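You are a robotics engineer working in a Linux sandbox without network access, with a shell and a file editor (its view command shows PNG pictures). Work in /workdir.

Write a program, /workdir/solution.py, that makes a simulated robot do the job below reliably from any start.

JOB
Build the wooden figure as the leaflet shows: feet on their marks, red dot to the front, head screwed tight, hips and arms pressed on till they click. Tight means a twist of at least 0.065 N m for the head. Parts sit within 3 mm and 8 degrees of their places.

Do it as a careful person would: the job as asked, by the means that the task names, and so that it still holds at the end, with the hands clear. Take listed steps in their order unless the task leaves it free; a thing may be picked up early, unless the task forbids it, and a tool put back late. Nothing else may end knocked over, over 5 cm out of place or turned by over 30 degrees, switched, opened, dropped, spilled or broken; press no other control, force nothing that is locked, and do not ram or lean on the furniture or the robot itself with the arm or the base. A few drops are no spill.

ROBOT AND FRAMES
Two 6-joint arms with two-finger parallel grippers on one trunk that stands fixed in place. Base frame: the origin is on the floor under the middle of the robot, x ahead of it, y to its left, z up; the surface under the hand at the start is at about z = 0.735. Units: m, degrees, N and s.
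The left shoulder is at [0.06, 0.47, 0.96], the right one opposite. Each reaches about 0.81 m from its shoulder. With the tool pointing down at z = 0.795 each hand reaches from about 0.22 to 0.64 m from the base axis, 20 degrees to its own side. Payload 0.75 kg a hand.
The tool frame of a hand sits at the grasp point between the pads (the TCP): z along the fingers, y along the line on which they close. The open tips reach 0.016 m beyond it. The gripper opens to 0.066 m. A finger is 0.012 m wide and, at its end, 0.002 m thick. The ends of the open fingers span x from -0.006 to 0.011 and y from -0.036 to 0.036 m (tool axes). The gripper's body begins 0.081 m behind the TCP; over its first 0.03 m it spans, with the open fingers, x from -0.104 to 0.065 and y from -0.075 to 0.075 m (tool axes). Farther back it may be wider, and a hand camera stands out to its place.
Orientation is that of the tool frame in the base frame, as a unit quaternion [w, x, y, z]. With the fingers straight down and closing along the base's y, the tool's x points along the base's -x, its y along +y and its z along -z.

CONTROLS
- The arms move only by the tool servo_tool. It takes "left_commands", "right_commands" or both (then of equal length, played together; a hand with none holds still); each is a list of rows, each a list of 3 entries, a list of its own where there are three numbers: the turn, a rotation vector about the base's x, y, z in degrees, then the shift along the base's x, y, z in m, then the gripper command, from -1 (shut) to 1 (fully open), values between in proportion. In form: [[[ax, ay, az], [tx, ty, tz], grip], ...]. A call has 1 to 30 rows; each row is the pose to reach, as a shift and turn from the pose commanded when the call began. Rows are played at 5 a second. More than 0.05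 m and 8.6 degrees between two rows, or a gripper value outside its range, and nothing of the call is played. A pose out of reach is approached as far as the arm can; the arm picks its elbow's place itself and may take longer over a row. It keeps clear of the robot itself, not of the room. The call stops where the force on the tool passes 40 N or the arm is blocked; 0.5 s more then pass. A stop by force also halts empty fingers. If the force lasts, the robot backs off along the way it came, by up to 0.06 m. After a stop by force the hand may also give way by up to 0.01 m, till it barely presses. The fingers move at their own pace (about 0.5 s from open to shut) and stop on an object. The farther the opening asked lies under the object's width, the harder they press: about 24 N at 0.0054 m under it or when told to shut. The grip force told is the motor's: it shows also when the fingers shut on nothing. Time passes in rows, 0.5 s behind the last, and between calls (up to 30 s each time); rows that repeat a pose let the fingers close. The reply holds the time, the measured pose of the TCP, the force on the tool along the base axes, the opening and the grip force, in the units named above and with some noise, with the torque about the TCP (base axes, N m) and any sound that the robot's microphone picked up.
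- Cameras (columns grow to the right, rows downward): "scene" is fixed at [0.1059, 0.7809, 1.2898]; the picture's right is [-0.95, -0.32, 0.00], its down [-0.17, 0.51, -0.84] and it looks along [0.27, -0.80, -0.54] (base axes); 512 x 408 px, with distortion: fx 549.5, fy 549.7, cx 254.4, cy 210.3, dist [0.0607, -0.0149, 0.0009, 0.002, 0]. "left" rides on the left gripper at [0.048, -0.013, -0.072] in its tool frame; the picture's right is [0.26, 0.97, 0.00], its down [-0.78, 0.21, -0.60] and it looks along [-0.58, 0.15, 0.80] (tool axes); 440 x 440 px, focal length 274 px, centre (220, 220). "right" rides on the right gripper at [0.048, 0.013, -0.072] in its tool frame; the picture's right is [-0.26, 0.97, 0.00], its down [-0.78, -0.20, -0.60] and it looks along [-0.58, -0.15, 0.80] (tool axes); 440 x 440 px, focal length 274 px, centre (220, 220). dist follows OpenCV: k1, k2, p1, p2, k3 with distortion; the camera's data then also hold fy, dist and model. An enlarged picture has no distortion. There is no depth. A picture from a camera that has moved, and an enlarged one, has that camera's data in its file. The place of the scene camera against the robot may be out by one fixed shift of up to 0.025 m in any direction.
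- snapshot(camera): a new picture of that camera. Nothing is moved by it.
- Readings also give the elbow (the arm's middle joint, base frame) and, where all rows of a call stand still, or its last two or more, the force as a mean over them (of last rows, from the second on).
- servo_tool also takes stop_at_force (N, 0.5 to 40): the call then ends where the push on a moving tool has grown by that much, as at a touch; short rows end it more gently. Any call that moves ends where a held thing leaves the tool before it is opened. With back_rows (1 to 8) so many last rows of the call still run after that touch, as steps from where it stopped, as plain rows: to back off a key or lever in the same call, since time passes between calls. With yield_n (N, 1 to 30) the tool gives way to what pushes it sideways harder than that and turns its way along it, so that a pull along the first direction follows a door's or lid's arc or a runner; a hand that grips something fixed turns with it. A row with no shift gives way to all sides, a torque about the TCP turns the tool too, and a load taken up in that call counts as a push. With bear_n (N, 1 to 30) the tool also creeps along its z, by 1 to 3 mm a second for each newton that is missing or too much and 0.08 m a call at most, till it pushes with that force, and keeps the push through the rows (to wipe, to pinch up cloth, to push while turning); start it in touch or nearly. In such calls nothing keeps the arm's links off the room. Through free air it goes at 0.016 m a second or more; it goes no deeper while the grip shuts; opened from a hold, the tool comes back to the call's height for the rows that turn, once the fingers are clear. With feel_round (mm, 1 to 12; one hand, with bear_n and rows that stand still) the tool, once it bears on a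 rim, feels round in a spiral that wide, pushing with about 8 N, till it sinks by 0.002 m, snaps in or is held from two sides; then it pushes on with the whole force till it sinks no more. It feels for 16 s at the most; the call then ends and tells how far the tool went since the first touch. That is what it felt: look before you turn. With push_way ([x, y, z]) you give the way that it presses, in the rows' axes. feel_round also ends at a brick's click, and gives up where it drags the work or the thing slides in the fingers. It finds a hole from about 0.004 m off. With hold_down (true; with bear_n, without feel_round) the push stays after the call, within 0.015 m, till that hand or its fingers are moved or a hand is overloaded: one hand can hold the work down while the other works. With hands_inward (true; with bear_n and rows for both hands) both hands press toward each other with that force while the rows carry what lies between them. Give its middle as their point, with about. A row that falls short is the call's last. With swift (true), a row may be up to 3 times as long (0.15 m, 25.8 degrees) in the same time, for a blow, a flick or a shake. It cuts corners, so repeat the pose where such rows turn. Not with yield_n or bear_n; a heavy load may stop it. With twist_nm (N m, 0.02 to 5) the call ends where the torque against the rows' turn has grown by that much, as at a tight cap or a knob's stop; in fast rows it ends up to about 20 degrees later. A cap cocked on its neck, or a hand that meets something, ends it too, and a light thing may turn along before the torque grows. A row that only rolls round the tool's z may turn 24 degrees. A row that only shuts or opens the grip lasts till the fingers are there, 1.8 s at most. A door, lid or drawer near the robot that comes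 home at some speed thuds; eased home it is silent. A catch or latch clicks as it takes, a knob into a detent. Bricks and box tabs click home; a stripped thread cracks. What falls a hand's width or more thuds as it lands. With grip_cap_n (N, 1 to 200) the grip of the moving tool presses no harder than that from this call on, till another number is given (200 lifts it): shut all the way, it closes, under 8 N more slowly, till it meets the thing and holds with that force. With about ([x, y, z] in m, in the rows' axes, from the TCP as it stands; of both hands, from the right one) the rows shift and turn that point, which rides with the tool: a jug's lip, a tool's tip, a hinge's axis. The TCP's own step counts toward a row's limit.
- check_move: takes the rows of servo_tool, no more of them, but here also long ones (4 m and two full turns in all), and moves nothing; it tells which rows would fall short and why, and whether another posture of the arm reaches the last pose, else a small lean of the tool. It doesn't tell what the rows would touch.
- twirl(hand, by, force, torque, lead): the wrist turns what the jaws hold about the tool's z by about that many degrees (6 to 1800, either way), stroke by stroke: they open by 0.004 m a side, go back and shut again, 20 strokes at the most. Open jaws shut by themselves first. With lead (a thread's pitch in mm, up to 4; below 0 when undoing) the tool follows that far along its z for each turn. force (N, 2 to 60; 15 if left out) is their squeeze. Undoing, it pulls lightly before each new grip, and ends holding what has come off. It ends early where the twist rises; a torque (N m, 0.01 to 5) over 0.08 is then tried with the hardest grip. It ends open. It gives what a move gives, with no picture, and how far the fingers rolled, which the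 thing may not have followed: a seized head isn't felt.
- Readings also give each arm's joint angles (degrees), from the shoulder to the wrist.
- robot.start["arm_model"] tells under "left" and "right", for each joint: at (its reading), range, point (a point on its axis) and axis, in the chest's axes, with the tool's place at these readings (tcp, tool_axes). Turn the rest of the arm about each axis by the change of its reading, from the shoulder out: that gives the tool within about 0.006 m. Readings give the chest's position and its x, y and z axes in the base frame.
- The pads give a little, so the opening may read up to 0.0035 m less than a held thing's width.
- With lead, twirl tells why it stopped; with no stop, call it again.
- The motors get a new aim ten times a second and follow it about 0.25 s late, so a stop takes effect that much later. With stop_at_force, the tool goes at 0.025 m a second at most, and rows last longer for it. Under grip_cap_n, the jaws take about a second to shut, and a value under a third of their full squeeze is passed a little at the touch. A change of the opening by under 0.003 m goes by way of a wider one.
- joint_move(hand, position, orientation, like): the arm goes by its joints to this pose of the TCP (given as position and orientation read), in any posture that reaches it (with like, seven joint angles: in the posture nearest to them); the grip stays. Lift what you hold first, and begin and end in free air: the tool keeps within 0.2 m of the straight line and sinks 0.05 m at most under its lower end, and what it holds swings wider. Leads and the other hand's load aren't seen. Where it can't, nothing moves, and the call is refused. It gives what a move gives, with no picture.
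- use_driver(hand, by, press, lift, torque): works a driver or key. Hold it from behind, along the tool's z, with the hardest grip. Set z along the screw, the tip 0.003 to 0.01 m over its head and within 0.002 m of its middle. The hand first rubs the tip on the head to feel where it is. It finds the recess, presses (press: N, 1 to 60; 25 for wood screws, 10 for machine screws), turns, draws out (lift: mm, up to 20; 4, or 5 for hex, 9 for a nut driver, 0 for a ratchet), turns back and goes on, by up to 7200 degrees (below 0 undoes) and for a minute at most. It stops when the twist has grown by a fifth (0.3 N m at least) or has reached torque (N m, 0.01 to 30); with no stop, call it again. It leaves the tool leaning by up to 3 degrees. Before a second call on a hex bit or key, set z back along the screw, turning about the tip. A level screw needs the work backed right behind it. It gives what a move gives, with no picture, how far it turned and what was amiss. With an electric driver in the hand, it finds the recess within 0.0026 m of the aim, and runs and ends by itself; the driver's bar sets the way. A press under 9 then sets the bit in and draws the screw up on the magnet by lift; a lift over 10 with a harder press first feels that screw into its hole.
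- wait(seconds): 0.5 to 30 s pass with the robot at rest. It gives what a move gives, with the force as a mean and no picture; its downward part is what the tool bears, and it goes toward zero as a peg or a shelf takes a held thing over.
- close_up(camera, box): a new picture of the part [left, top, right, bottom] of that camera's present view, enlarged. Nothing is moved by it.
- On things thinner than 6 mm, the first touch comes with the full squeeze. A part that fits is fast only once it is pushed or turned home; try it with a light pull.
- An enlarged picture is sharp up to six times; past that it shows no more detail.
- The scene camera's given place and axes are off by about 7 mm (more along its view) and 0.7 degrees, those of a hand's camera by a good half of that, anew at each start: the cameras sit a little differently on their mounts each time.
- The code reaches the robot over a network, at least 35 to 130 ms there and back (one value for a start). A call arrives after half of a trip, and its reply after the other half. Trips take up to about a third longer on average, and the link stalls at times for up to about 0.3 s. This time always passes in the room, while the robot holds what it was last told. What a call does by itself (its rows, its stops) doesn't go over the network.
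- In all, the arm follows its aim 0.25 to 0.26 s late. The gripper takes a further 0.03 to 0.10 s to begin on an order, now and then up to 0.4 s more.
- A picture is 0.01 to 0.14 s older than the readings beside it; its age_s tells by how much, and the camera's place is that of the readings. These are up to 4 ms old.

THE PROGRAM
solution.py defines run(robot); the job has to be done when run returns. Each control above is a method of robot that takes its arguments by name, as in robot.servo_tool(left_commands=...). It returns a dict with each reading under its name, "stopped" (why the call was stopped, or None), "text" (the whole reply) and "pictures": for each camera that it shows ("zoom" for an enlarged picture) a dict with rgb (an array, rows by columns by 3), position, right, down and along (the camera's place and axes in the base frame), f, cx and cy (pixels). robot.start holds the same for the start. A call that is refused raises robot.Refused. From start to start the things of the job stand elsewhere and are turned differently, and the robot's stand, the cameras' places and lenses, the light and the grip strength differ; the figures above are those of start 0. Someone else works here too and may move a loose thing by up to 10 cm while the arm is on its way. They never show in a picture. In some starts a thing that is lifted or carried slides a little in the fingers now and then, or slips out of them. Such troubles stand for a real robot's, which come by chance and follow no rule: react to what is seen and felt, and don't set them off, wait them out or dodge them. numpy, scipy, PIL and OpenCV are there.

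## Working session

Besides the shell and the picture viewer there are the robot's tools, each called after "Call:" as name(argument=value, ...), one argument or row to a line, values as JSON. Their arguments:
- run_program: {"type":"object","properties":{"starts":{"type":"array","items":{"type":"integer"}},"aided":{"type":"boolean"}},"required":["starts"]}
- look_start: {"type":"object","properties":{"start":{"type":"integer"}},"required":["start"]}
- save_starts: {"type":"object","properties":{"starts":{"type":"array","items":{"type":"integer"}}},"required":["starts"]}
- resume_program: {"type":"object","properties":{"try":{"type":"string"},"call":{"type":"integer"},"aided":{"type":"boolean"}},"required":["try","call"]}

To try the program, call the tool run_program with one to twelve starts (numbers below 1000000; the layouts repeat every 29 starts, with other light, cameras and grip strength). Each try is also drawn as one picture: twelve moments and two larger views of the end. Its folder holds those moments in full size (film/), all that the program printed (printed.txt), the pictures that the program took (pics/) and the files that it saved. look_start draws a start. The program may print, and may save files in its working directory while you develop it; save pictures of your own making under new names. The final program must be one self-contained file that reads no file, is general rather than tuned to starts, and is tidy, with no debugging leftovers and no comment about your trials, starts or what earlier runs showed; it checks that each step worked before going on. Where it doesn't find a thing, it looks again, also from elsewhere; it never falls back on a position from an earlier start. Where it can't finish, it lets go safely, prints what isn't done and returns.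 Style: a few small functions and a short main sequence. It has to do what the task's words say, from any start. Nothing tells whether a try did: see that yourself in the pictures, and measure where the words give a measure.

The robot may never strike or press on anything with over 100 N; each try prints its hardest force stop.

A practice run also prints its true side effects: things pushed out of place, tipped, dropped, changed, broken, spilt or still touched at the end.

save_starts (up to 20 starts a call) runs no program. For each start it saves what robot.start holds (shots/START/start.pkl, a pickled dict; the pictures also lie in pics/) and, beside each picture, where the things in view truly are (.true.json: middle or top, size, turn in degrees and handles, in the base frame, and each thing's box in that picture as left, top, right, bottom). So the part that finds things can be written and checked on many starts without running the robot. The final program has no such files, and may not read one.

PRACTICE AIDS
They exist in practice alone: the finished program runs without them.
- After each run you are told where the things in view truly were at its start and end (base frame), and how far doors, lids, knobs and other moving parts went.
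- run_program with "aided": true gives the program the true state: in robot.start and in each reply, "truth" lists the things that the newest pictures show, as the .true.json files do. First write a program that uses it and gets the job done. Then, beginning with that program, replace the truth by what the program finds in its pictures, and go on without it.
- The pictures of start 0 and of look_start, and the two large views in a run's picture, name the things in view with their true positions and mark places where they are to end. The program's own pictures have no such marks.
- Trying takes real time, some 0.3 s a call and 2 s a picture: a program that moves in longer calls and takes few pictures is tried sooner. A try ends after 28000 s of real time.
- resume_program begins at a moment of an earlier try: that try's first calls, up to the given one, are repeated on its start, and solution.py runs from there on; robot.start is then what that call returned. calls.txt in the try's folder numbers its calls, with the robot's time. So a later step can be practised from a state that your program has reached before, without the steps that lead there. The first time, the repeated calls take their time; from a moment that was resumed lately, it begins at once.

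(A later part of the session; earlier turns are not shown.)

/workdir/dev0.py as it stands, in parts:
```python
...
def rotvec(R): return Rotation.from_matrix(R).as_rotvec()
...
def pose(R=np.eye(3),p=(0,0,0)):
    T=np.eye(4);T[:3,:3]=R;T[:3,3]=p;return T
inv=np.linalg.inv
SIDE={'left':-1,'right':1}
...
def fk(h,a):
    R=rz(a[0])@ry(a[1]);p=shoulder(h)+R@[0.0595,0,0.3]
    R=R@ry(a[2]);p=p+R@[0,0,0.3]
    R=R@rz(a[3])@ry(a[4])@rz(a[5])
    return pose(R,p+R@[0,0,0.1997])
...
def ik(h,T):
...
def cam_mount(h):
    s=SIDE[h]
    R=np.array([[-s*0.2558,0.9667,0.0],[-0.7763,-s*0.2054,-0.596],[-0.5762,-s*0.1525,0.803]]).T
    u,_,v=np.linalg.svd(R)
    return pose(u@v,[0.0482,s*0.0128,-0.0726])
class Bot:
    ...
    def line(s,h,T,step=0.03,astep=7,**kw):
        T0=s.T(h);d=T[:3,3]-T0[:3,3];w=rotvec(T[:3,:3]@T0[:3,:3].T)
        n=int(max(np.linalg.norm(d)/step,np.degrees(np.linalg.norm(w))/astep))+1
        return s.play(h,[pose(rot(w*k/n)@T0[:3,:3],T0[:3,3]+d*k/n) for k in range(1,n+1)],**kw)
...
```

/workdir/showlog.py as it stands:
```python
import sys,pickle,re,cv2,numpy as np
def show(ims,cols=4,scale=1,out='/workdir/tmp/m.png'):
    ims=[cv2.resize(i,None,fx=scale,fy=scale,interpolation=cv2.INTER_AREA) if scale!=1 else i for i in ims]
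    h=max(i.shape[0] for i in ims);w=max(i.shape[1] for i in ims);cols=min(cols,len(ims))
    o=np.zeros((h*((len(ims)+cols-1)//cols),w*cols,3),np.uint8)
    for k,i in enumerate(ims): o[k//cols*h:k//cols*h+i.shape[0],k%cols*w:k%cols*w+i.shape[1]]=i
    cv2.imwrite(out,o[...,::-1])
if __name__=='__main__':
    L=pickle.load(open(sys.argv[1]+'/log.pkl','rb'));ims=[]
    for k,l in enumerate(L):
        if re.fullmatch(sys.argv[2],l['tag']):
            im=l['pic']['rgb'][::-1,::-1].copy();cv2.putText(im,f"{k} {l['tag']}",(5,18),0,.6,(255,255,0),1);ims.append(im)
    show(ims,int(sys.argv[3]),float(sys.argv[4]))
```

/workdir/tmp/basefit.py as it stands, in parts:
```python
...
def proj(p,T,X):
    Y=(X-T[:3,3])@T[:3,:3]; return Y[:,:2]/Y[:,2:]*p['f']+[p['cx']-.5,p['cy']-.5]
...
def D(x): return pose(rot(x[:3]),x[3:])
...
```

View /workdir/tmp/m.png

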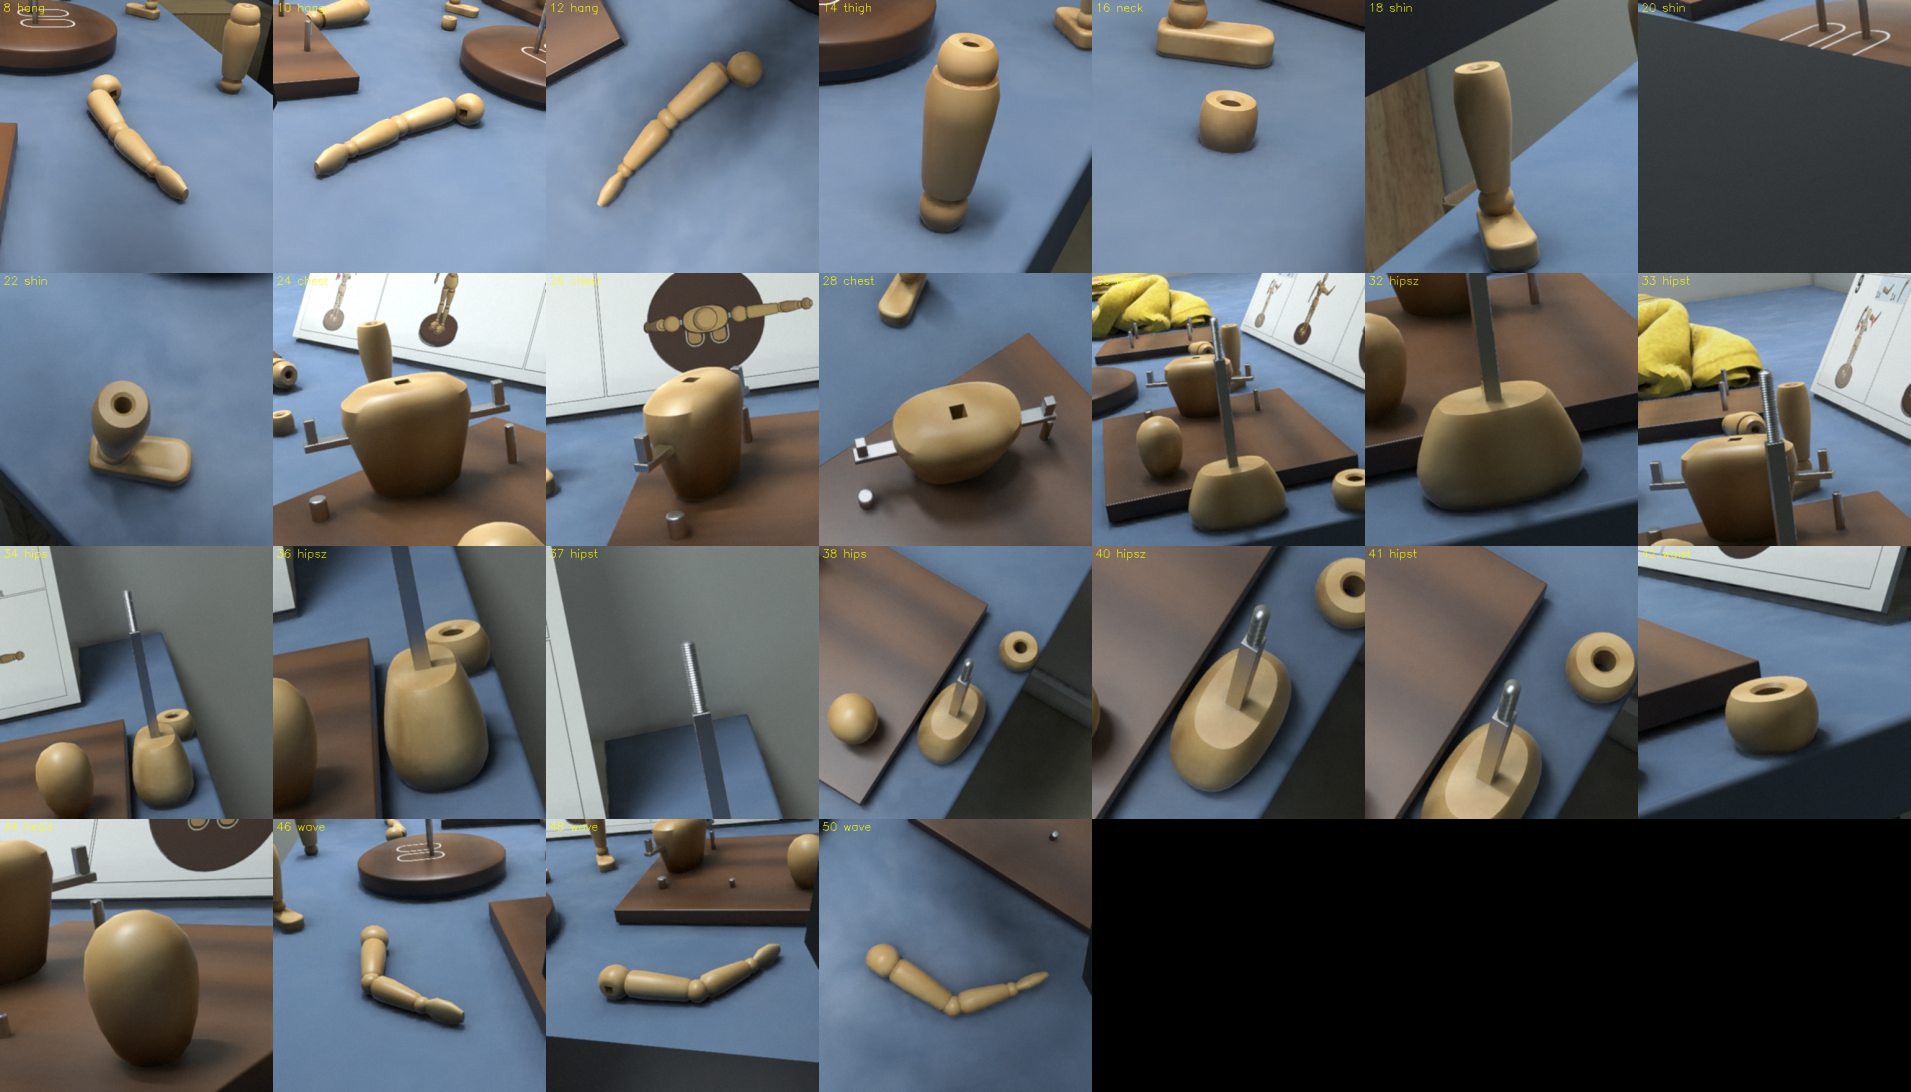

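```bash
cd /workdir; cat > tmp/calib9.py <<'E'
import sys; sys.path.insert(0,'/workdir'); sys.path.insert(0,'/workdir/tmp')
from basefit import *
out=pickle.load(open('tmp/cp.pkl','rb'));o=out['runs/005_start1'];cal={}
for h in SIDE:
    s=[x for x in o if x['h']==h]
    sig=np.r_[[.04]*6,[.008]*3,[.004]*3]
    def res(z):
        x=z*sig;r=[]
        for l in s:
            a=ik(h,l['M']);T=fk(h,a+x[:6])@cam_mount(h)@D(x[6:12])
            E=inv(T)@pose(p=[0,0,.0045])@l['C'];P=np.array([0,0,.25])
            r.append(np.r_[np.degrees(rotvec(E[:3,:3])),(E[:3,:3]@P+E[:3,3]-P)*1000])
        return np.array(r)
    r=least_squares(lambda z:np.r_[(res(z)/[.2,.2,.2,.5,.5,.5]).ravel(),z],np.zeros(12));cal[h]=r.x*sig
    print(h,np.sqrt((res(r.x)**2).mean(0)),np.degrees(cal[h][:9]),cal[h][9:]*1e3)
pickle.dump(cal,open('tmp/cal1.pkl','wb'))
E
python3 tmp/calib9.py
cat > tmp/rect.py <<'E'
import sys; sys.path.insert(0,'/workdir'); sys.path.insert(0,'/workdir/tmp')
from basefit import *
from showlog import show
cal=pickle.load(open('tmp/cal1.pkl','rb'));L=pickle.load(open('runs/009_start1/log.pkl','rb'))
def toolT(l,h): 
    a=ik(h,l['T'][h]);a=l['q'][h] if a is None else a
    return fk(h,a+cal[h][:6])
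def cam(l): h=l['h'];return toolT(l,h)@cam_mount(h)@D(cal[h][6:])
def rect(k,origin,xr,zr,ex=None,ez=(0,0,1),res=.125,step=5):
    l=L[k];C=cam(l);origin=np.array(origin);ez=np.array(ez,float)
    if ex is None: ex=np.cross(ez,C[:3,3]-origin);ex/=np.linalg.norm(ex)
    xs=np.arange(*xr,res);zs=np.arange(zr[1],zr[0],-res)
    X=origin+(xs[None,:,None]*np.array(ex)+zs[:,None,None]*ez)/1000
    u=proj(l['pic'],C,X.reshape(-1,3)).reshape(len(zs),len(xs),2).astype(np.float32)
    im=cv2.remap(l['pic']['rgb'],u[...,0],u[...,1],cv2.INTER_CUBIC);g=im.copy()
    for z in range(int(np.ceil(zr[0]/step))*step,zr[1],step):
        y=int((zr[1]-z)/res);cv2.line(g,(0,y),(len(xs),y),(0,255,0));cv2.putText(im,str(z),(0,y-1),0,.35,(255,255,255))
    for x in range(int(np.ceil(xr[0]/step))*step,xr[1],step):
        y=int((x-xr[0])/res);cv2.line(g,(y,0),(y,len(zs)),(0,255,0));cv2.putText(im,str(x),(y+1,10),0,.33,(255,255,255))
    return cv2.addWeighted(im,.72,g,.28,0)
if __name__=='__main__':
    e=lambda d:np.array([np.cos(np.radians(d)),np.sin(np.radians(d)),0])
    ims=[rect(14,[.244,.182,.735],(-20,20),(-6,64)),rect(18,[.2443,.017,.735],(-20,20),(-6,64)),rect(44,[.424,-.137,.747],(-20,20),(-6,44)),
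      np.vstack([rect(16,[.465,.09,.735],(-20,20),(-8,20)),rect(42,[.515,-.192,.735],(-20,20),(-8,22))]),rect(33,[.456,-.18,.735],(-20,20),(45,110))]
    a=np.hstack([np.pad(i,((0,560-len(i)),(0,0),(0,0))) for i in ims])
    ims=[rect(24,[.463,-.043,.747],(-46,46),(-8,50),e(-23)),rect(26,[.463,-.043,.747],(-24,24),(-8,50)),rect(32,[.456,-.18,.735],(-30,30),(-8,50),e(0))]
    b=np.hstack(ims);show([a,b],1)
E
python3 tmp/rect.py
```

```text
left [0.3723 0.0953 0.1469 0.2143 0.2926 0.2471] [ 0.0147 -0.3506  0.4917 -0.2465 -0.9264  3.6284 -0.4579  0.2778  0.417 ] [-2.1112 -5.4141  4.5473]
right [0.4553 0.1468 0.1686 0.2261 0.2781 0.3891] [ 1.0501  0.2276 -0.3894 -2.9156 -0.0736 -1.2474 -0.6699  0.1715  0.0648] [ 0.0265 -0.5655 -5.6799]
```

View /workdir/tmp/m.png

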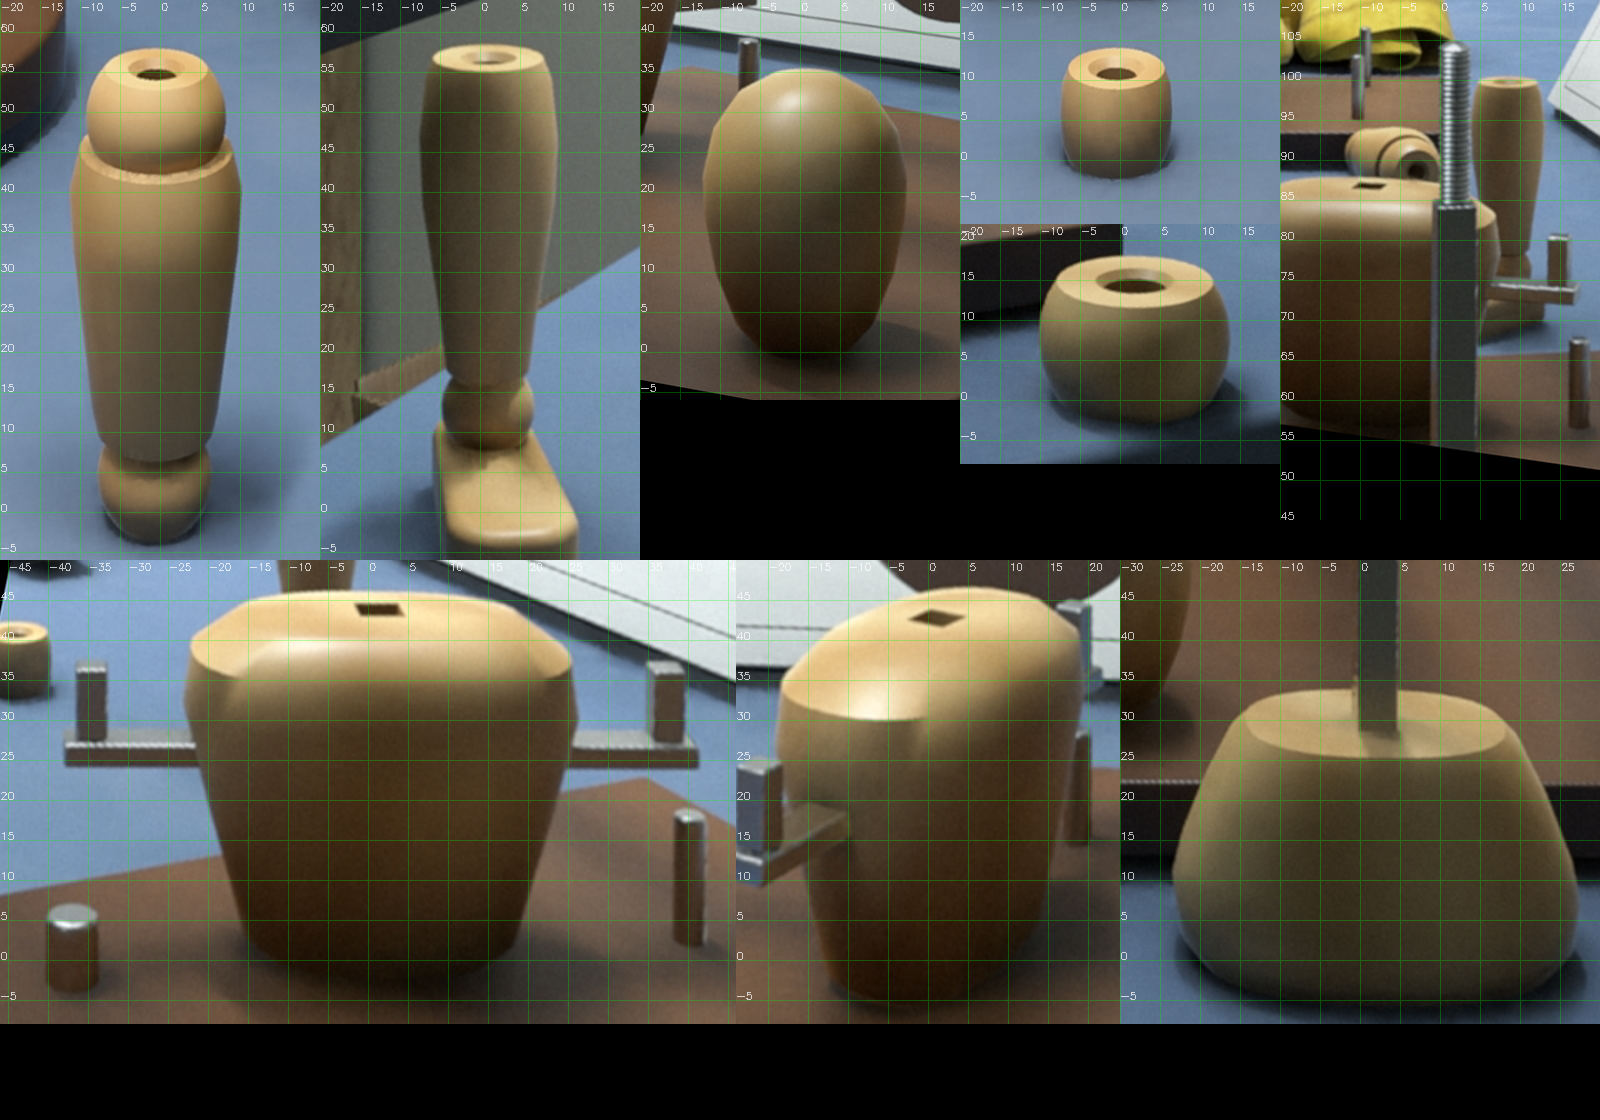

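```bash
cd /workdir; cat > tmp/t4.py <<'E'
import sys; sys.path.insert(0,'/workdir/tmp')
from rect import *
e=lambda d:np.array([np.cos(np.radians(d)),np.sin(np.radians(d)),0])
a=rect(12,[.325,.236,.742],(-35,35),(-60,60),e(-158),e(-158-90),res=.2)
b=rect(50,[.333,-.082,.742],(-55,55),(-45,45),e(-96),e(-96-90),res=.2)
T=toolT(L[0],'left');c=rect(0,T[:3,3]+T[:3,1]*-0.033,(-110,80),(-25,170),T[:3,0],-T[:3,2],res=.33,step=10)
T=toolT(L[6],'left');d=rect(6,T[:3,3],(-85,85),(-25,170),T[:3,1],-T[:3,2],res=.33,step=10)
r1=np.hstack([np.pad(i,((0,600-len(i)),(0,0),(0,0))) for i in (a,b,c)])
M=pickle.load(open('runs/009_start12/log.pkl','rb'))
ims=[l['pic']['rgb'][::-1,::-1] for l in M if l['tag'] in('hips','ches')]
print(len(ims))
ims=[cv2.resize(i[60:380,60:380],(260,260)) for i in ims]+[np.zeros((260,260,3),np.uint8)]*8
r2=np.hstack([d[:520],np.vstack([np.hstack(ims[:4]),np.hstack(ims[4:8])])])
show([r1,r2],1)
E
python3 tmp/t4.py
```

```text
9
```

View /workdir/tmp/m.png

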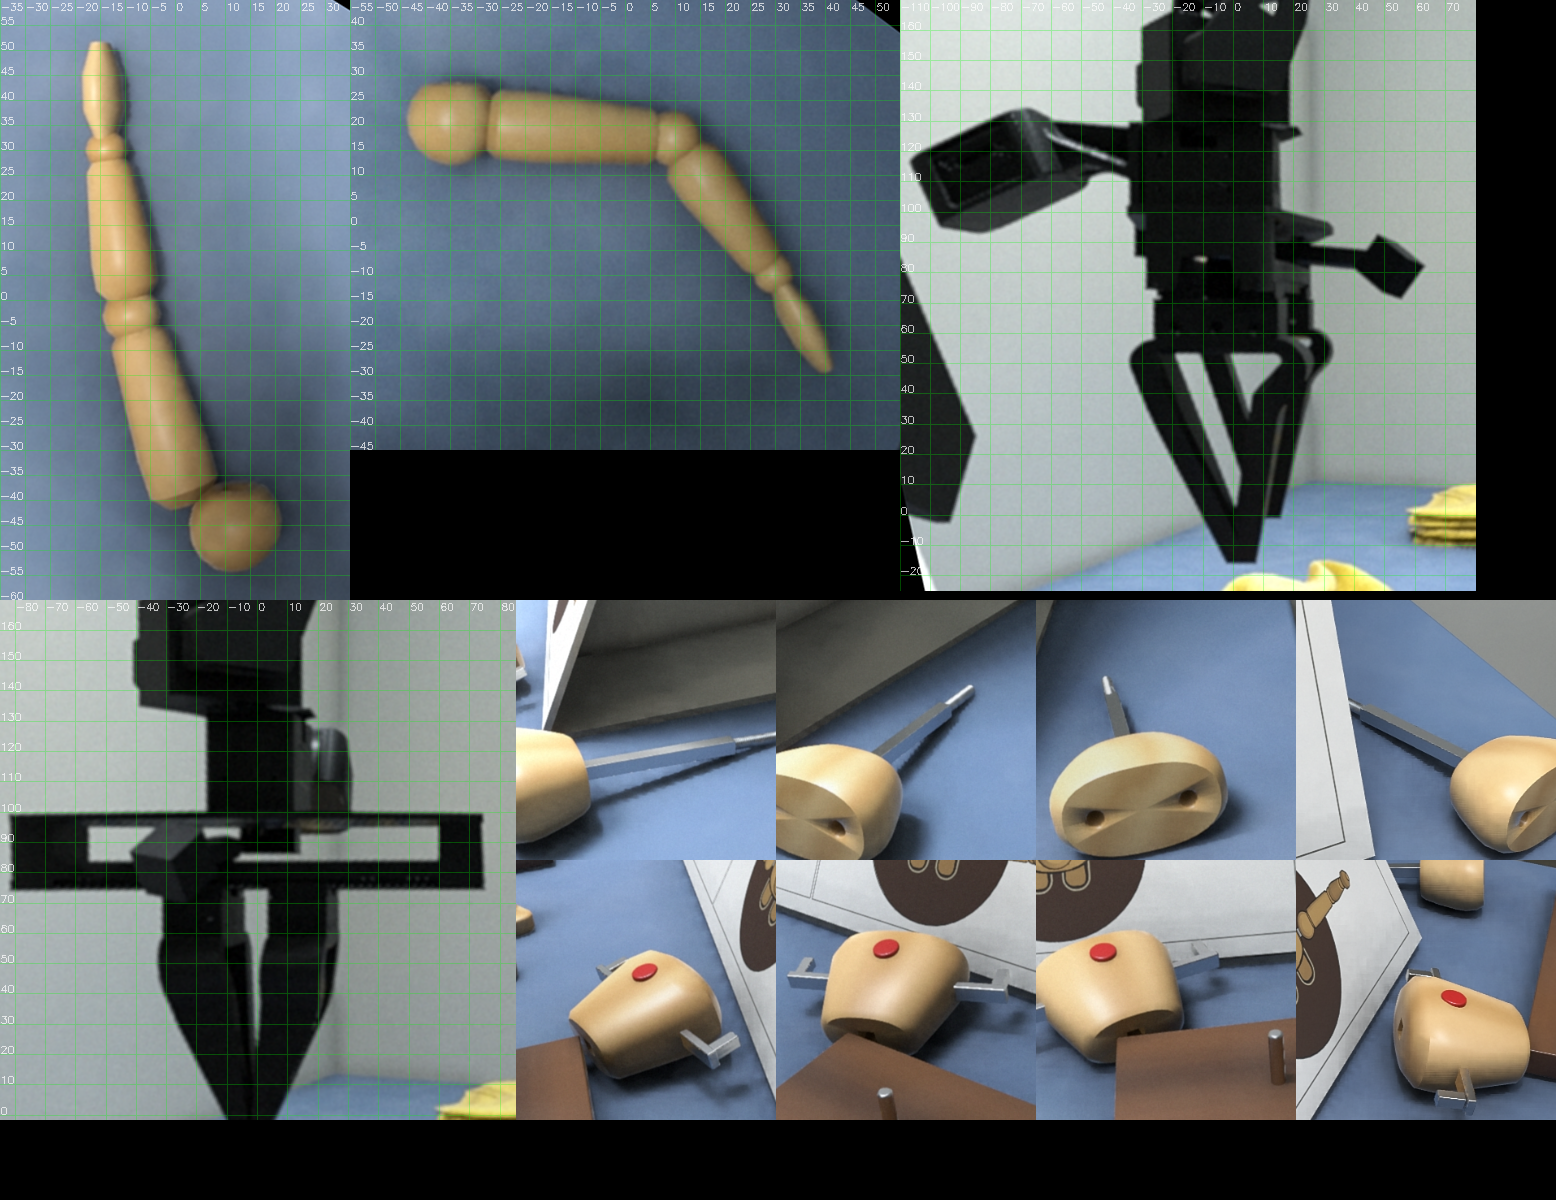

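```bash
cd /workdir
mkdir -p src; cat > src/a_geometry.py <<'E'
"""Builds the wooden figure with two soft arms, guided by the two hand cameras."""
import itertools
from collections import namedtuple

import cv2
import numpy as np
from scipy.optimize import least_squares
from scipy.spatial import ConvexHull, cKDTree
from scipy.spatial.transform import Rotation

cv2.setNumThreads(1)
inv, norm, rad, deg = np.linalg.inv, np.linalg.norm, np.radians, np.degrees

# ---------------------------------------------------------------- geometry

TABLE, BOARD, DISC = 0.735, 0.747, 0.7555
UP = np.array([0.0, 0.0, 1.0])
SIDE = {"left": -1, "right": 1}
JOINT_LOW, JOINT_HIGH = rad([-175, -104, 2, -175, -105, -175]), rad([175, 70, 178, 175, 126, 175])
UPPER_ARM, FOREARM, WRIST = np.array([0.0595, 0.0, 0.3]), 0.3, 0.1997


def spin(axis, angle):
    """4 x 4 turns about a coordinate axis, for one angle or an array of them."""
    i, j = (axis + 1) % 3, (axis + 2) % 3
    T = np.zeros(np.shape(angle) + (4, 4))
    T[..., axis, axis] = T[..., 3, 3] = 1
    T[..., i, i] = T[..., j, j] = np.cos(angle)
    T[..., j, i] = np.sin(angle)
    T[..., i, j] = -T[..., j, i]
    return T


def shift(x, y, z):
    T = np.eye(4)
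    T[:3, 3] = x, y, z
    return T


def twist(x):
    """The pose that a rotation vector and a shift stand for."""
    T = shift(*x[3:6])
    T[:3, :3] = cv2.Rodrigues(np.array(x[:3], float))[0]
    return T


def turn_of(T):
    return Rotation.from_matrix(T[..., :3, :3]).as_rotvec()


def nudge(T, x):
    """T turned about its own origin and shifted, both along the parent's axes."""
    moved = twist(x) @ T
    moved[:3, 3] = T[:3, 3] + x[3:6]
    return moved


def gap(A, B):
    """The nudge that takes pose A to pose B."""
    return np.r_[turn_of(B @ inv(A)), B[:3, 3] - A[:3, 3]]


def apply(T, points):
    return points @ np.swapaxes(T[..., :3, :3], -1, -2) + (T[..., None, :3, 3] if T.ndim > 2 else T[:3, 3])


def unit(v):
    return v / np.maximum(norm(v, axis=-1, keepdims=True), 1e-12)


def heading(v):
    return np.arctan2(v[1], v[0])


def wrap(angle):
    return (angle + np.pi) % (2 * np.pi) - np.pi


def tool_turn(azimuth, lean, roll=0.0):
    """Fingers pointing down, then leant towards the azimuth and rolled (degrees)."""
    return spin(2, rad(azimuth)) @ spin(1, rad(180 - lean)) @ spin(2, rad(roll))


def shoulder(side):
    return np.array([0.06, -0.47 * SIDE[side], 0.96])


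def links(side, q):
    """Poses of the elbow, the wrist and the tool at the joint angles q (... x 6)."""
    elbow = shift(*shoulder(side)) @ spin(2, q[..., 0]) @ spin(1, q[..., 1]) @ shift(*UPPER_ARM)
    wrist = elbow @ spin(1, q[..., 2]) @ shift(0, 0, FOREARM) @ spin(2, q[..., 3])
    return elbow, wrist, wrist @ spin(1, q[..., 4]) @ spin(2, q[..., 5]) @ shift(0, 0, WRIST)


def joints(side, T):
    """Joint angles for tool poses, and by how much they clear the limits (below 0: out of reach)."""
    w = T[..., :3, 3] - WRIST * T[..., :3, 2] - shoulder(side)
    upper, kink = norm(UPPER_ARM), np.arctan2(UPPER_ARM[0], UPPER_ARM[2])
    c = ((w * w).sum(-1) - upper**2 - FOREARM**2) / (2 * upper * FOREARM)
    bend = np.arccos(np.clip(c, -1, 1))
    yaw = np.arctan2(w[..., 1], w[..., 0])
    pitch = np.arctan2(np.hypot(w[..., 0], w[..., 1]), w[..., 2]) - kink
    pitch = pitch - np.arctan2(FOREARM * np.sin(bend), upper + FOREARM * np.cos(bend))
    M = spin(1, -pitch - bend - kink) @ spin(2, -yaw) @ T
    q = np.stack([yaw, pitch, bend + kink, np.arctan2(M[..., 1, 2], M[..., 0, 2]),
                  np.arccos(np.clip(M[..., 2, 2], -1, 1)), np.arctan2(M[..., 2, 1], -M[..., 2, 0])], -1)
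    room = np.minimum(q - JOINT_LOW, JOINT_HIGH - q).min(-1)
    return q, np.minimum(np.minimum(room, q[..., 4] - rad(6)), (0.985 - c) * 3)


def camera_mount(side):
    s = SIDE[side]
    u, _, v = np.linalg.svd([[-0.2558 * s, -0.7763, -0.5762], [0.9667, -0.2054 * s, -0.1525 * s], [0, -0.596, 0.803]])
    T = shift(0.0482, 0.0128 * s, -0.0726)
    T[:3, :3] = u @ v
    return T
E
cat > src/c_vision.py <<'E'


# ---------------------------------------------------------------- fitting shapes to pictures

TABLE_TINT = np.array([-0.52, 0.005])


def tints(rgb):
    """Warmth and greenness of colours, both independent of the brightness."""
    r, g, b = np.moveaxis(np.log(rgb + 6.0), -1, 0)
    return np.stack([r - b, g - (r + b) / 2], -1)


def soft(x):
    return np.clip(0.5 + x, 0, 1)


def colour_classes(rgb, cast):
    """How much each colour looks like each material, from 0 to 1."""
    warmth, green = np.moveaxis(tints(rgb) - cast, -1, 0)
    light = rgb.max(-1)
    warm = soft((warmth - 0.2) / 0.15) * soft((light - 18) / 12)
    yellow = green / np.maximum(warmth, 0.25)
    return {"warm": warm, "wood": warm * soft((yellow - 0.04) / 0.08) * soft((0.33 - yellow) / 0.08),
            "brown": warm * soft((0.04 - yellow) / 0.08) * soft((yellow + 0.27) / 0.1),
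            "red": warm * soft((-0.3 - yellow) / 0.1) * soft((warmth - 0.6) / 0.2),
            "cloth": warm * soft((yellow - 0.33) / 0.08),
            "blue": soft((-0.25 - warmth) / 0.15) * soft((light - 30) / 15),
            "black": soft((70 - light) / 40)}


class View:
    """A picture with its lens, the readings of the hand that took it, and the camera's colour cast."""

    def __init__(self, picture, side, q, opening, cast):
        self.rgb = np.ascontiguousarray(picture["rgb"])
        self.f, self.centre = picture["f"], np.array([picture["cx"], picture["cy"]]) - 0.5
        self.size = np.array(self.rgb.shape[1::-1])
        self.side, self.q, self.opening, self.cast = side, q, opening, cast

    def project(self, X):
        return X[..., :2] / np.maximum(X[..., 2:], 0.004) * self.f + self.centre

    def ray(self, uv):
        return unit(np.append((uv - self.centre) / self.f, np.ones(np.shape(uv)[:-1] + (1,)), -1))

    def shows(self, uv, border=2):
        return ((uv > border) & (uv < self.size - 1 - border)).all(-1)

    def sample(self, uv, image=None):
        image = self.rgb if image is None else image
        return cv2.remap(image, uv.astype(np.float32), None, cv2.INTER_LINEAR, borderMode=cv2.BORDER_REPLICATE)

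    def classes(self):
        return colour_classes(cv2.GaussianBlur(self.rgb.astype(np.float32), (0, 0), 0.7), self.cast)


def paint(image, uv, value=1):
    """Fills the convex hull of the points."""
    cv2.fillConvexPoly(image, cv2.convexHull(np.rint(np.clip(uv, -9000, 9000) * 8).astype(np.int32)), value, shift=3)


def outline(view, lump, T, spacing):
    """Points of a lump that lie on its outline in the picture, with the outward normals there."""
    uv = view.project(apply(T, lump.points))
    first = cv2.convexHull(uv.astype(np.float32), returnPoints=False)[:, 0]
    second = np.roll(first, -1)
    side = uv[second] - uv[first]
    length = norm(side, axis=1) + 1e-9
    run = np.cumsum(length)
    at = np.arange(spacing / 2, run[-1], max(spacing, run[-1] / 400))
    k = np.searchsorted(run, at)
    back = ((run[k] - at) / length[k])[:, None]
    return lump.points[first[k]] * back + lump.points[second[k]] * (1 - back), unit(side[k, ::-1] * [1, -1])


def hidden(X, lump, T):
    """Which points (camera frame) lie behind a lump at the pose T."""
    normals = lump.planes[:, :3] @ T[:3, :3].T
    start, rate = lump.planes[:, 3] - normals @ T[:3, 3] - 0.0004, X @ normals.T
    t = -start / np.where(abs(rate) < 1e-9, 1e-9, rate)
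    enter, leave = np.where(rate < 0, t, 0).max(1), np.where(rate > 0, t, 9).min(1)
    return (enter < leave) & (enter < 1)


def visible_edges(view, bodies, spacing):
    """Rows of (body, material, point, normal) for the outlines that nothing hides or blends with."""
    cover = {kind: np.zeros(view.size[::-1], np.uint8) for kind in MATERIALS}
    lumps = []
    for index, (shape, T) in enumerate(bodies):
        for lump in shape:
            X = apply(T, lump.points)
            uv = view.project(X)
            if X[:, 2].max() > 0.01 and (uv.max(0) > 0).all() and (uv.min(0) < view.size).all():
                paint(cover[lump.kind], uv)
                lumps.append((index, lump, T))
    rows = [np.zeros((0, 7))]
    for index, lump, T in lumps:
        if lump.traced:
            points, normals = outline(view, lump, T, spacing)
            X = apply(T, points)
            uv = view.project(X)
            keep = view.shows(uv, 4)
            x, y = np.clip(np.rint(uv + 3 * normals), 0, view.size - 1).astype(int).T
            for kind in MATERIALS[lump.kind]:
                keep &= cover[kind][y, x] == 0
            for _, other, To in lumps:
                if other.kind == "black" != lump.kind and keep.any():
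                    keep[keep] = ~hidden(X[keep], other, To)
            label = np.tile([index, list(MATERIALS).index(lump.kind)], (keep.sum(), 1))
            rows.append(np.c_[label, points[keep], normals[keep]])
    return np.vstack(rows)


def find_edges(view, uv, normals, kinds, reach):
    """Offsets along the normals to the edges that best suit the materials, and how clear these are."""
    step = max(0.5, reach / 14)
    s = np.arange(-17, 18) * step + 0.0
    s = np.r_[s[0] - np.arange(5, 0, -1) * step, s, s[-1] + np.arange(1, 6) * step]
    rgb = view.sample(uv[:, None] + s[:, None] * normals[:, None]).astype(np.float32)
    rgb = cv2.GaussianBlur(rgb, (7, 1), max(0.6 / step, 0.6), sigmaY=1e-3)
    root = np.sqrt(rgb + 4)
    slope = np.gradient(root, axis=1) / min(step, 1.0)
    contrast, rise = norm(slope, axis=2), slope.sum(2) / 1.7
    wide = max(1, round(2 / step))
    look = colour_classes(rgb, view.cast)
    inner, outer = (lambda a: np.roll(a, wide, 1)), (lambda a: np.roll(a, -wide, 1))
    pale = root.min(2)
    score = np.choose(kinds[:, None], [
        contrast * inner(0.2 * look["warm"] + 0.8 * look["wood"]) * (1 - 0.85 * outer(look["wood"])),
        2 * contrast * inner(look["warm"]) * (1 - outer(look["warm"])),
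        0.6 * contrast * (1 - 0.8 * inner(np.maximum(look["blue"], look["wood"]))),
        np.maximum(rise, 0) * inner(look["black"]),
        0.5 * (pale - np.maximum(np.roll(pale, 2 * wide, 1), np.roll(pale, -2 * wide, 1))),
    ])
    k = (score * np.exp(-0.5 * (s / reach) ** 2) * (abs(s) <= 1.22 * reach)).argmax(1)
    sharp = np.where(kinds[:, None] == 4, pale, contrast)
    n, k = np.arange(len(k)), np.clip(k, 3, len(s) - 4)
    clear = score[n, k]
    for _ in range(2):
        k = k + np.argmax([sharp[n, k - 1], sharp[n, k], sharp[n, k + 1]], 0) - 1
    a, b, c = sharp[n, k - 1], sharp[n, k], sharp[n, k + 1]
    return s[k] + step * np.clip(0.5 * (a - c) / np.minimum(a - 2 * b + c, -1e-6), -1, 1), soft((clear - 0.3) / 0.3)


Fit = namedtuple("Fit", "x information support")


def fit(views, scene, sigma, reaches, start=None):
    """Finds the parameters x under which the outlines of scene(x) lie on the edges in the pictures.

    scene(x) lists, for each view, its (shape, pose in the camera's frame); sigma is the spread of
    each parameter about 0, and reaches are the search ranges (m) of the successive rounds.
    support[view][body] counts the outline points that found their edge, and all that are in sight.
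    """
    sigma = np.asarray(sigma, float)
    x = np.zeros(len(sigma)) if start is None else np.array(start, float)
    for reach in reaches:
        now, moved = scene(x), [scene(x + step) for step in np.eye(len(x)) * 1e-6]
        rates, misses, trusts, scales, owners = [], [], [], [], []
        for v, view in enumerate(views):
            rows = visible_edges(view, now[v], 7)
            if not len(rows):
                continue
            body, kinds, normals = rows[:, 0].astype(int), rows[:, 1].astype(int), rows[:, 5:]
            points = np.c_[rows[:, 2:5], np.ones(len(rows))]
            poses = np.array([T for _, T in now[v]])
            X = np.einsum("nij,nj->ni", poses[body], points)[:, :3]
            pixel = np.median(X[:, 2]) / view.f
            pixels = np.clip(reach / pixel, 2.5, 70)
            miss, trust = find_edges(view, view.project(X), normals, kinds, pixels)
            pull = np.c_[normals, -(normals * X[:, :2]).sum(1) / X[:, 2]] * view.f / X[:, 2:]
            change = (np.array([[T for _, T in m[v]] for m in moved]) - poses)[:, :, :3].reshape(len(x), -1, 12) * 1e6
            noise = 1.0 + 0.0003 / pixel
            rates.append(np.einsum("knp,np->nk", change[:, body], (pull[:, :, None] * points[:, None]).reshape(-1, 12))
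                         / noise)
            misses.append(miss / noise)
            trusts.append(trust * np.where(kinds == 2, 0.5, 1))
            scales.append(np.full(len(miss), max(pixels / 4, 0.4 + 0.0001 / pixel) / noise))
            owners.append(np.c_[np.full(len(miss), v), body])
        support = [np.zeros((len(bodies), 2)) for bodies in now]
        if not rates:
            return Fit(x, np.diag(sigma**-2), support)
        J, miss, trust, scale = (np.concatenate(a) for a in (rates, misses, trusts, scales))
        step = np.zeros(len(x))
        for widen in (3, 2, 1.4, 1, 1):
            weight = trust / (1 + ((miss - J @ step) / (scale * widen)) ** 2) ** 2
            information = (J.T * weight) @ J + np.diag(sigma**-2)
            step = np.linalg.solve(information, J.T @ (weight * miss) - x / sigma**2)
        x = x + step
    for (v, body), good in zip(np.vstack(owners), (abs(miss - J @ step) < 0.65) & (trust > 0.2)):
        support[v][body] += good, 1
    return Fit(x, information, support)
E
cat > src/b_shapes.py <<'E'


# ---------------------------------------------------------------- shapes, as convex lumps (sizes in mm)

# An outline of a material is not traced where it lies over one of the materials listed with it.
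MATERIALS = {"wood": ["wood"], "brown": ["wood", "metal"], "metal": ["wood", "metal"], "black": ["black", "wood"],
             "mark": ["wood", "metal"]}


class Lump:
    def __init__(self, points, kind="wood", traced=True):
        self.points, self.kind, self.traced = np.reshape(points, (-1, 3)) / 1000, kind, traced
        self.planes = ConvexHull(self.points).equations if kind == "black" else None


def rings(rows, power=2.0, count=24):
    """Superellipses with the rows (z, radius) or (z, half width, half depth)."""
    a = np.arange(count) * 2 * np.pi / count
    c, s = (np.sign(v) * abs(v) ** (2 / power) for v in (np.cos(a), np.sin(a)))
    return np.vstack([np.c_[row[1] * c, row[-1] * s, np.full(count, row[0])] for row in rows])


def ball(radius):
    return rings([(radius * np.sin(a), radius * np.cos(a)) for a in rad(np.arange(-80, 81, 20))], count=16)


def box(x, y, z):
    return np.array(list(itertools.product(x, y, z)), float)


def limb(points, x, z, angle):
    """Points laid from (x, z) along the direction that is turned by the angle from up towards x."""
    return apply(shift(x, 0, z) @ spin(1, rad(angle)), points)
E
cat > tmp/shapefit.py <<'E'
import sys,os; sys.path.insert(0,'/workdir')
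os.environ['OMP_NUM_THREADS']='1'
import pickle
for f in ('a_geometry','b_shapes','c_vision'): exec(open(f'/workdir/src/{f}.py').read())
from showlog import show
np.set_printoptions(precision=3,suppress=True,linewidth=170)
def cast_of(rgb):
    t=tints(cv2.GaussianBlur(rgb.astype(np.float32),(0,0),1.5));m=(t[...,0]<-0.3)&(rgb.max(2)>80)
    return np.median(t[m],0)-TABLE_TINT
def mkview(l,cast):
    h=l['h'];q,room=joints(h,l['T'][h]);q=q if abs(q-l['q'][h]).max()<.05 else l['q'][h]
    return View(l['pic'],h,q,l['last'][h+'_grip_width'],cast)
def overlay(view,bodies,flip=True,zoom=1):
    im=cv2.resize(view.rgb,None,fx=zoom,fy=zoom,interpolation=cv2.INTER_CUBIC);rows=visible_edges(view,bodies,5)
    for r in rows:
        u=(view.project(apply(bodies[int(r[0])][1],r[2:5]))+.5)*zoom-.5;cv2.circle(im,tuple(np.rint(u*8).astype(int)),7,[(0,255,0),(255,0,255),(255,0,0),(0,255,255),(255,0,0)][int(r[1])],-1,cv2.LINE_AA,3)
    return im[::-1,::-1].copy() if flip else im
def shapefit(views,scene,sigma,build,p0,psig,reaches,x=None,which=0):
    """scene(x,shape); shape params refined with poses"""
    p0=np.array(p0,float);p=p0.copy();psig=np.broadcast_to(psig,p.shape).astype(float);sigma=np.array(sigma,float);x=np.zeros(len(sigma)) if x is None else x
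    for reach in reaches:
        shape=build(p);shapes=[build(p+e*1e-3) for e in np.eye(len(p))]
        now=scene(x,shape);moved=[scene(x+e*1e-6,shape) for e in np.eye(len(x))];sm=[scene(x,s) for s in shapes]
        Js,ms,ts,ss=[],[],[],[]
        for v,view in enumerate(views):
            rows=visible_edges(view,now[v],4)
            if not len(rows): continue
            body,kinds,normals=rows[:,0].astype(int),rows[:,1].astype(int),rows[:,5:];P=np.c_[rows[:,2:5],np.ones(len(rows))]
            poses=np.array([T for _,T in now[v]]);X=np.einsum('nij,nj->ni',poses[body],P)[:,:3];pixel=np.median(X[:,2])/view.f;pixels=np.clip(reach/pixel,2.5,70)
            uv=view.project(X);miss,trust=find_edges(view,uv,normals,kinds,pixels)
            pull=np.c_[normals,-(normals*X[:,:2]).sum(1)/X[:,2]]*view.f/X[:,2:]
            ch=(np.array([[T for _,T in m[v]] for m in moved])-poses)[:,:,:3].reshape(len(x),-1,12)*1e6
            J=np.einsum('knp,np->nk',ch[:,body],(pull[:,:,None]*P[:,None]).reshape(-1,12));Jp=np.zeros((len(rows),len(p)))
            for b,(sh,T) in enumerate(now[v]):
                for li,lump in enumerate(sh):
                    if not lump.traced: continue
                    W=apply(T,lump.points);U=view.project(W);idx=cv2.convexHull(U.astype(np.float32),returnPoints=False)[:,0];nx=np.roll(idx,-1)
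                    A=lump.points[idx];Bv=lump.points[nx]-A;sel=np.where(body==b)[0]
                    if not len(sel): continue
                    t=np.clip(((P[sel,None,:3]-A)*Bv).sum(2)/((Bv*Bv).sum(1)+1e-18),0,1);d=norm(A+t[...,None]*Bv-P[sel,None,:3],axis=2);k=d.argmin(1);ok=d.min(1)<1e-7
                    sel,k,t=sel[ok],k[ok],t[np.arange(len(k)),k][ok]
                    dP=np.array([s[v][b][0][li].points-lump.points for s in sm])*1e3
                    dX=(dP[:,idx[k]]*(1-t)[:,None]+dP[:,nx[k]]*t[:,None])@T[:3,:3].T
                    Jp[sel]=(dX*pull[sel]).sum(2).T
            Js.append(np.c_[J,Jp]);ms.append(miss);ts.append(trust);ss.append(np.full(len(miss),max(pixels/4,.7)))
        J,miss,trust,scale=(np.concatenate(a) for a in (Js,ms,ts,ss));sg=np.r_[sigma,psig];z=np.r_[x,p-p0];step=np.zeros(len(z))
        for widen in (3,2,1.4,1,1):
            w=trust/(1+((miss-J@step)/(scale*widen))**2)**2/2
            step=np.linalg.solve((J.T*w)@J+np.diag(sg**-2),J.T@(w*miss)-z/sg**2)
        x=x+step[:len(x)];p=p+step[len(x):]
    r=(miss-J@step)[trust>.5];print('pts',len(miss),'trusted',len(r),'median',np.median(abs(r)).round(2),'<1px',(abs(r)<1).mean().round(2))
    return x,p
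E
cat > tmp/fit_finger.py <<'E'
exec(open('/workdir/tmp/shapefit.py').read())
L=pickle.load(open('runs/007_start1/log.pkl','rb'));M=pickle.load(open('runs/009_start1/log.pkl','rb'))
casts={h:cast_of(next(l for l in L if l['h']==h and l['tag']=='fingers')['pic']['rgb']) for h in SIDE};print(casts)
def build(p):
    a=np.c_[p[:8].reshape(4,2),[16]*4];b=np.c_[p[8:16].reshape(4,2),[-26]*4];c=box((-33,30),(3,30),(-60,-45))
    return [[Lump(np.vstack([a,b])*[1,s,1],'black'),Lump(np.vstack([b,c])*[1,s,1],'black',False)] for s in(1,-1)]
p0=[-5.5,0,5.5,0,5.5,1.5,-5.5,1.5, -24,2.5,20,2.5,20,21,-24,21]
own=[mkview(l,casts[l['h']]) for l in L if l['tag'] in('fingersz','fingers') and l['last'][l['h']+'_grip_width']>.01]
ext=[(mkview(l,casts[l['h']]),l) for l in M if l['tag'] in('grip','gripz')]
cal=pickle.load(open('tmp/cal1.pkl','rb'))
def fing(sh,T,w): return [(sh[0],T@shift(0,w/2,0)),(sh[1],T@shift(0,-w/2,0))]
def scene(x,sh):
    o=[fing(sh,inv(camera_mount(v.side)@twist(x[:6] if v.side=='left' else x[6:12])),v.opening) for v in own]
    for k,(v,l) in enumerate(ext):
        C=links('right',v.q+cal['right'][:6])[2]@camera_mount('right')@twist(cal['right'][6:]);T=links('left',l['q']['left']+cal['left'][:6])[2]@twist(x[12+k//2*6:18+k//2*6])
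        o.append(fing(sh,inv(C)@T,l['last']['left_grip_width']))
    return o
views=own+[v for v,l in ext];sigma=([.008]*3+[.004]*3)*2+([.012]*3+[.002]*3)*4
x0=np.zeros(36);x0[:6]=cal['left'][6:];x0[6:12]=cal['right'][6:]
sh=build(np.array(p0,float));r=fit(views,lambda x:scene(x,sh),sigma,[.006,.005,.004,.003,.002],x0)
x,p=shapefit(views,scene,sigma,build,p0,[.5,.2]*2+[.5,1]*2+[3]*8,[.003,.002,.002,.001,.001,.0005,.0005,.0005],r.x)
print(p.round(2));print((x*([57.3]*3+[1000]*3)*6 if 0 else x.reshape(-1,6)*([57.3]*3+[1000]*3)))
s=scene(x,build(p));show([overlay(views[k],s[k]) for k in (1,5,7,9,13,17,21,23)],4)
pickle.dump((x,p),open('tmp/finger.pkl','wb'))
E
time python3 tmp/fit_finger.py
```

```text
{'left': array([ 0.182, -0.013]), 'right': array([0.12, 0.  ])}
pts 3196 trusted 3104 median 0.22 <1px 0.96
[ -4.78   0.03   5.43   0.06   4.88   1.75  -5.02   1.04 -20.33   4.28  14.6    4.78  12.71  21.11 -20.8   19.52]
[[ 0.18   0.481  0.393 -3.677 -0.386  6.741]
 [-0.094 -0.204  0.435  0.466  3.93  -3.69 ]
 [ 0.255  0.639  0.011  1.809  0.817 -1.085]
 [ 0.057  0.123 -0.189  1.954 -1.216 -1.418]
 [ 0.537  0.029 -0.173  0.88   0.919 -4.4  ]
 [-0.143  0.11   2.643 -0.517 -1.138 -2.27 ]]
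real	0m2.590s
user	0m2.188s
sys	0m0.230s
```

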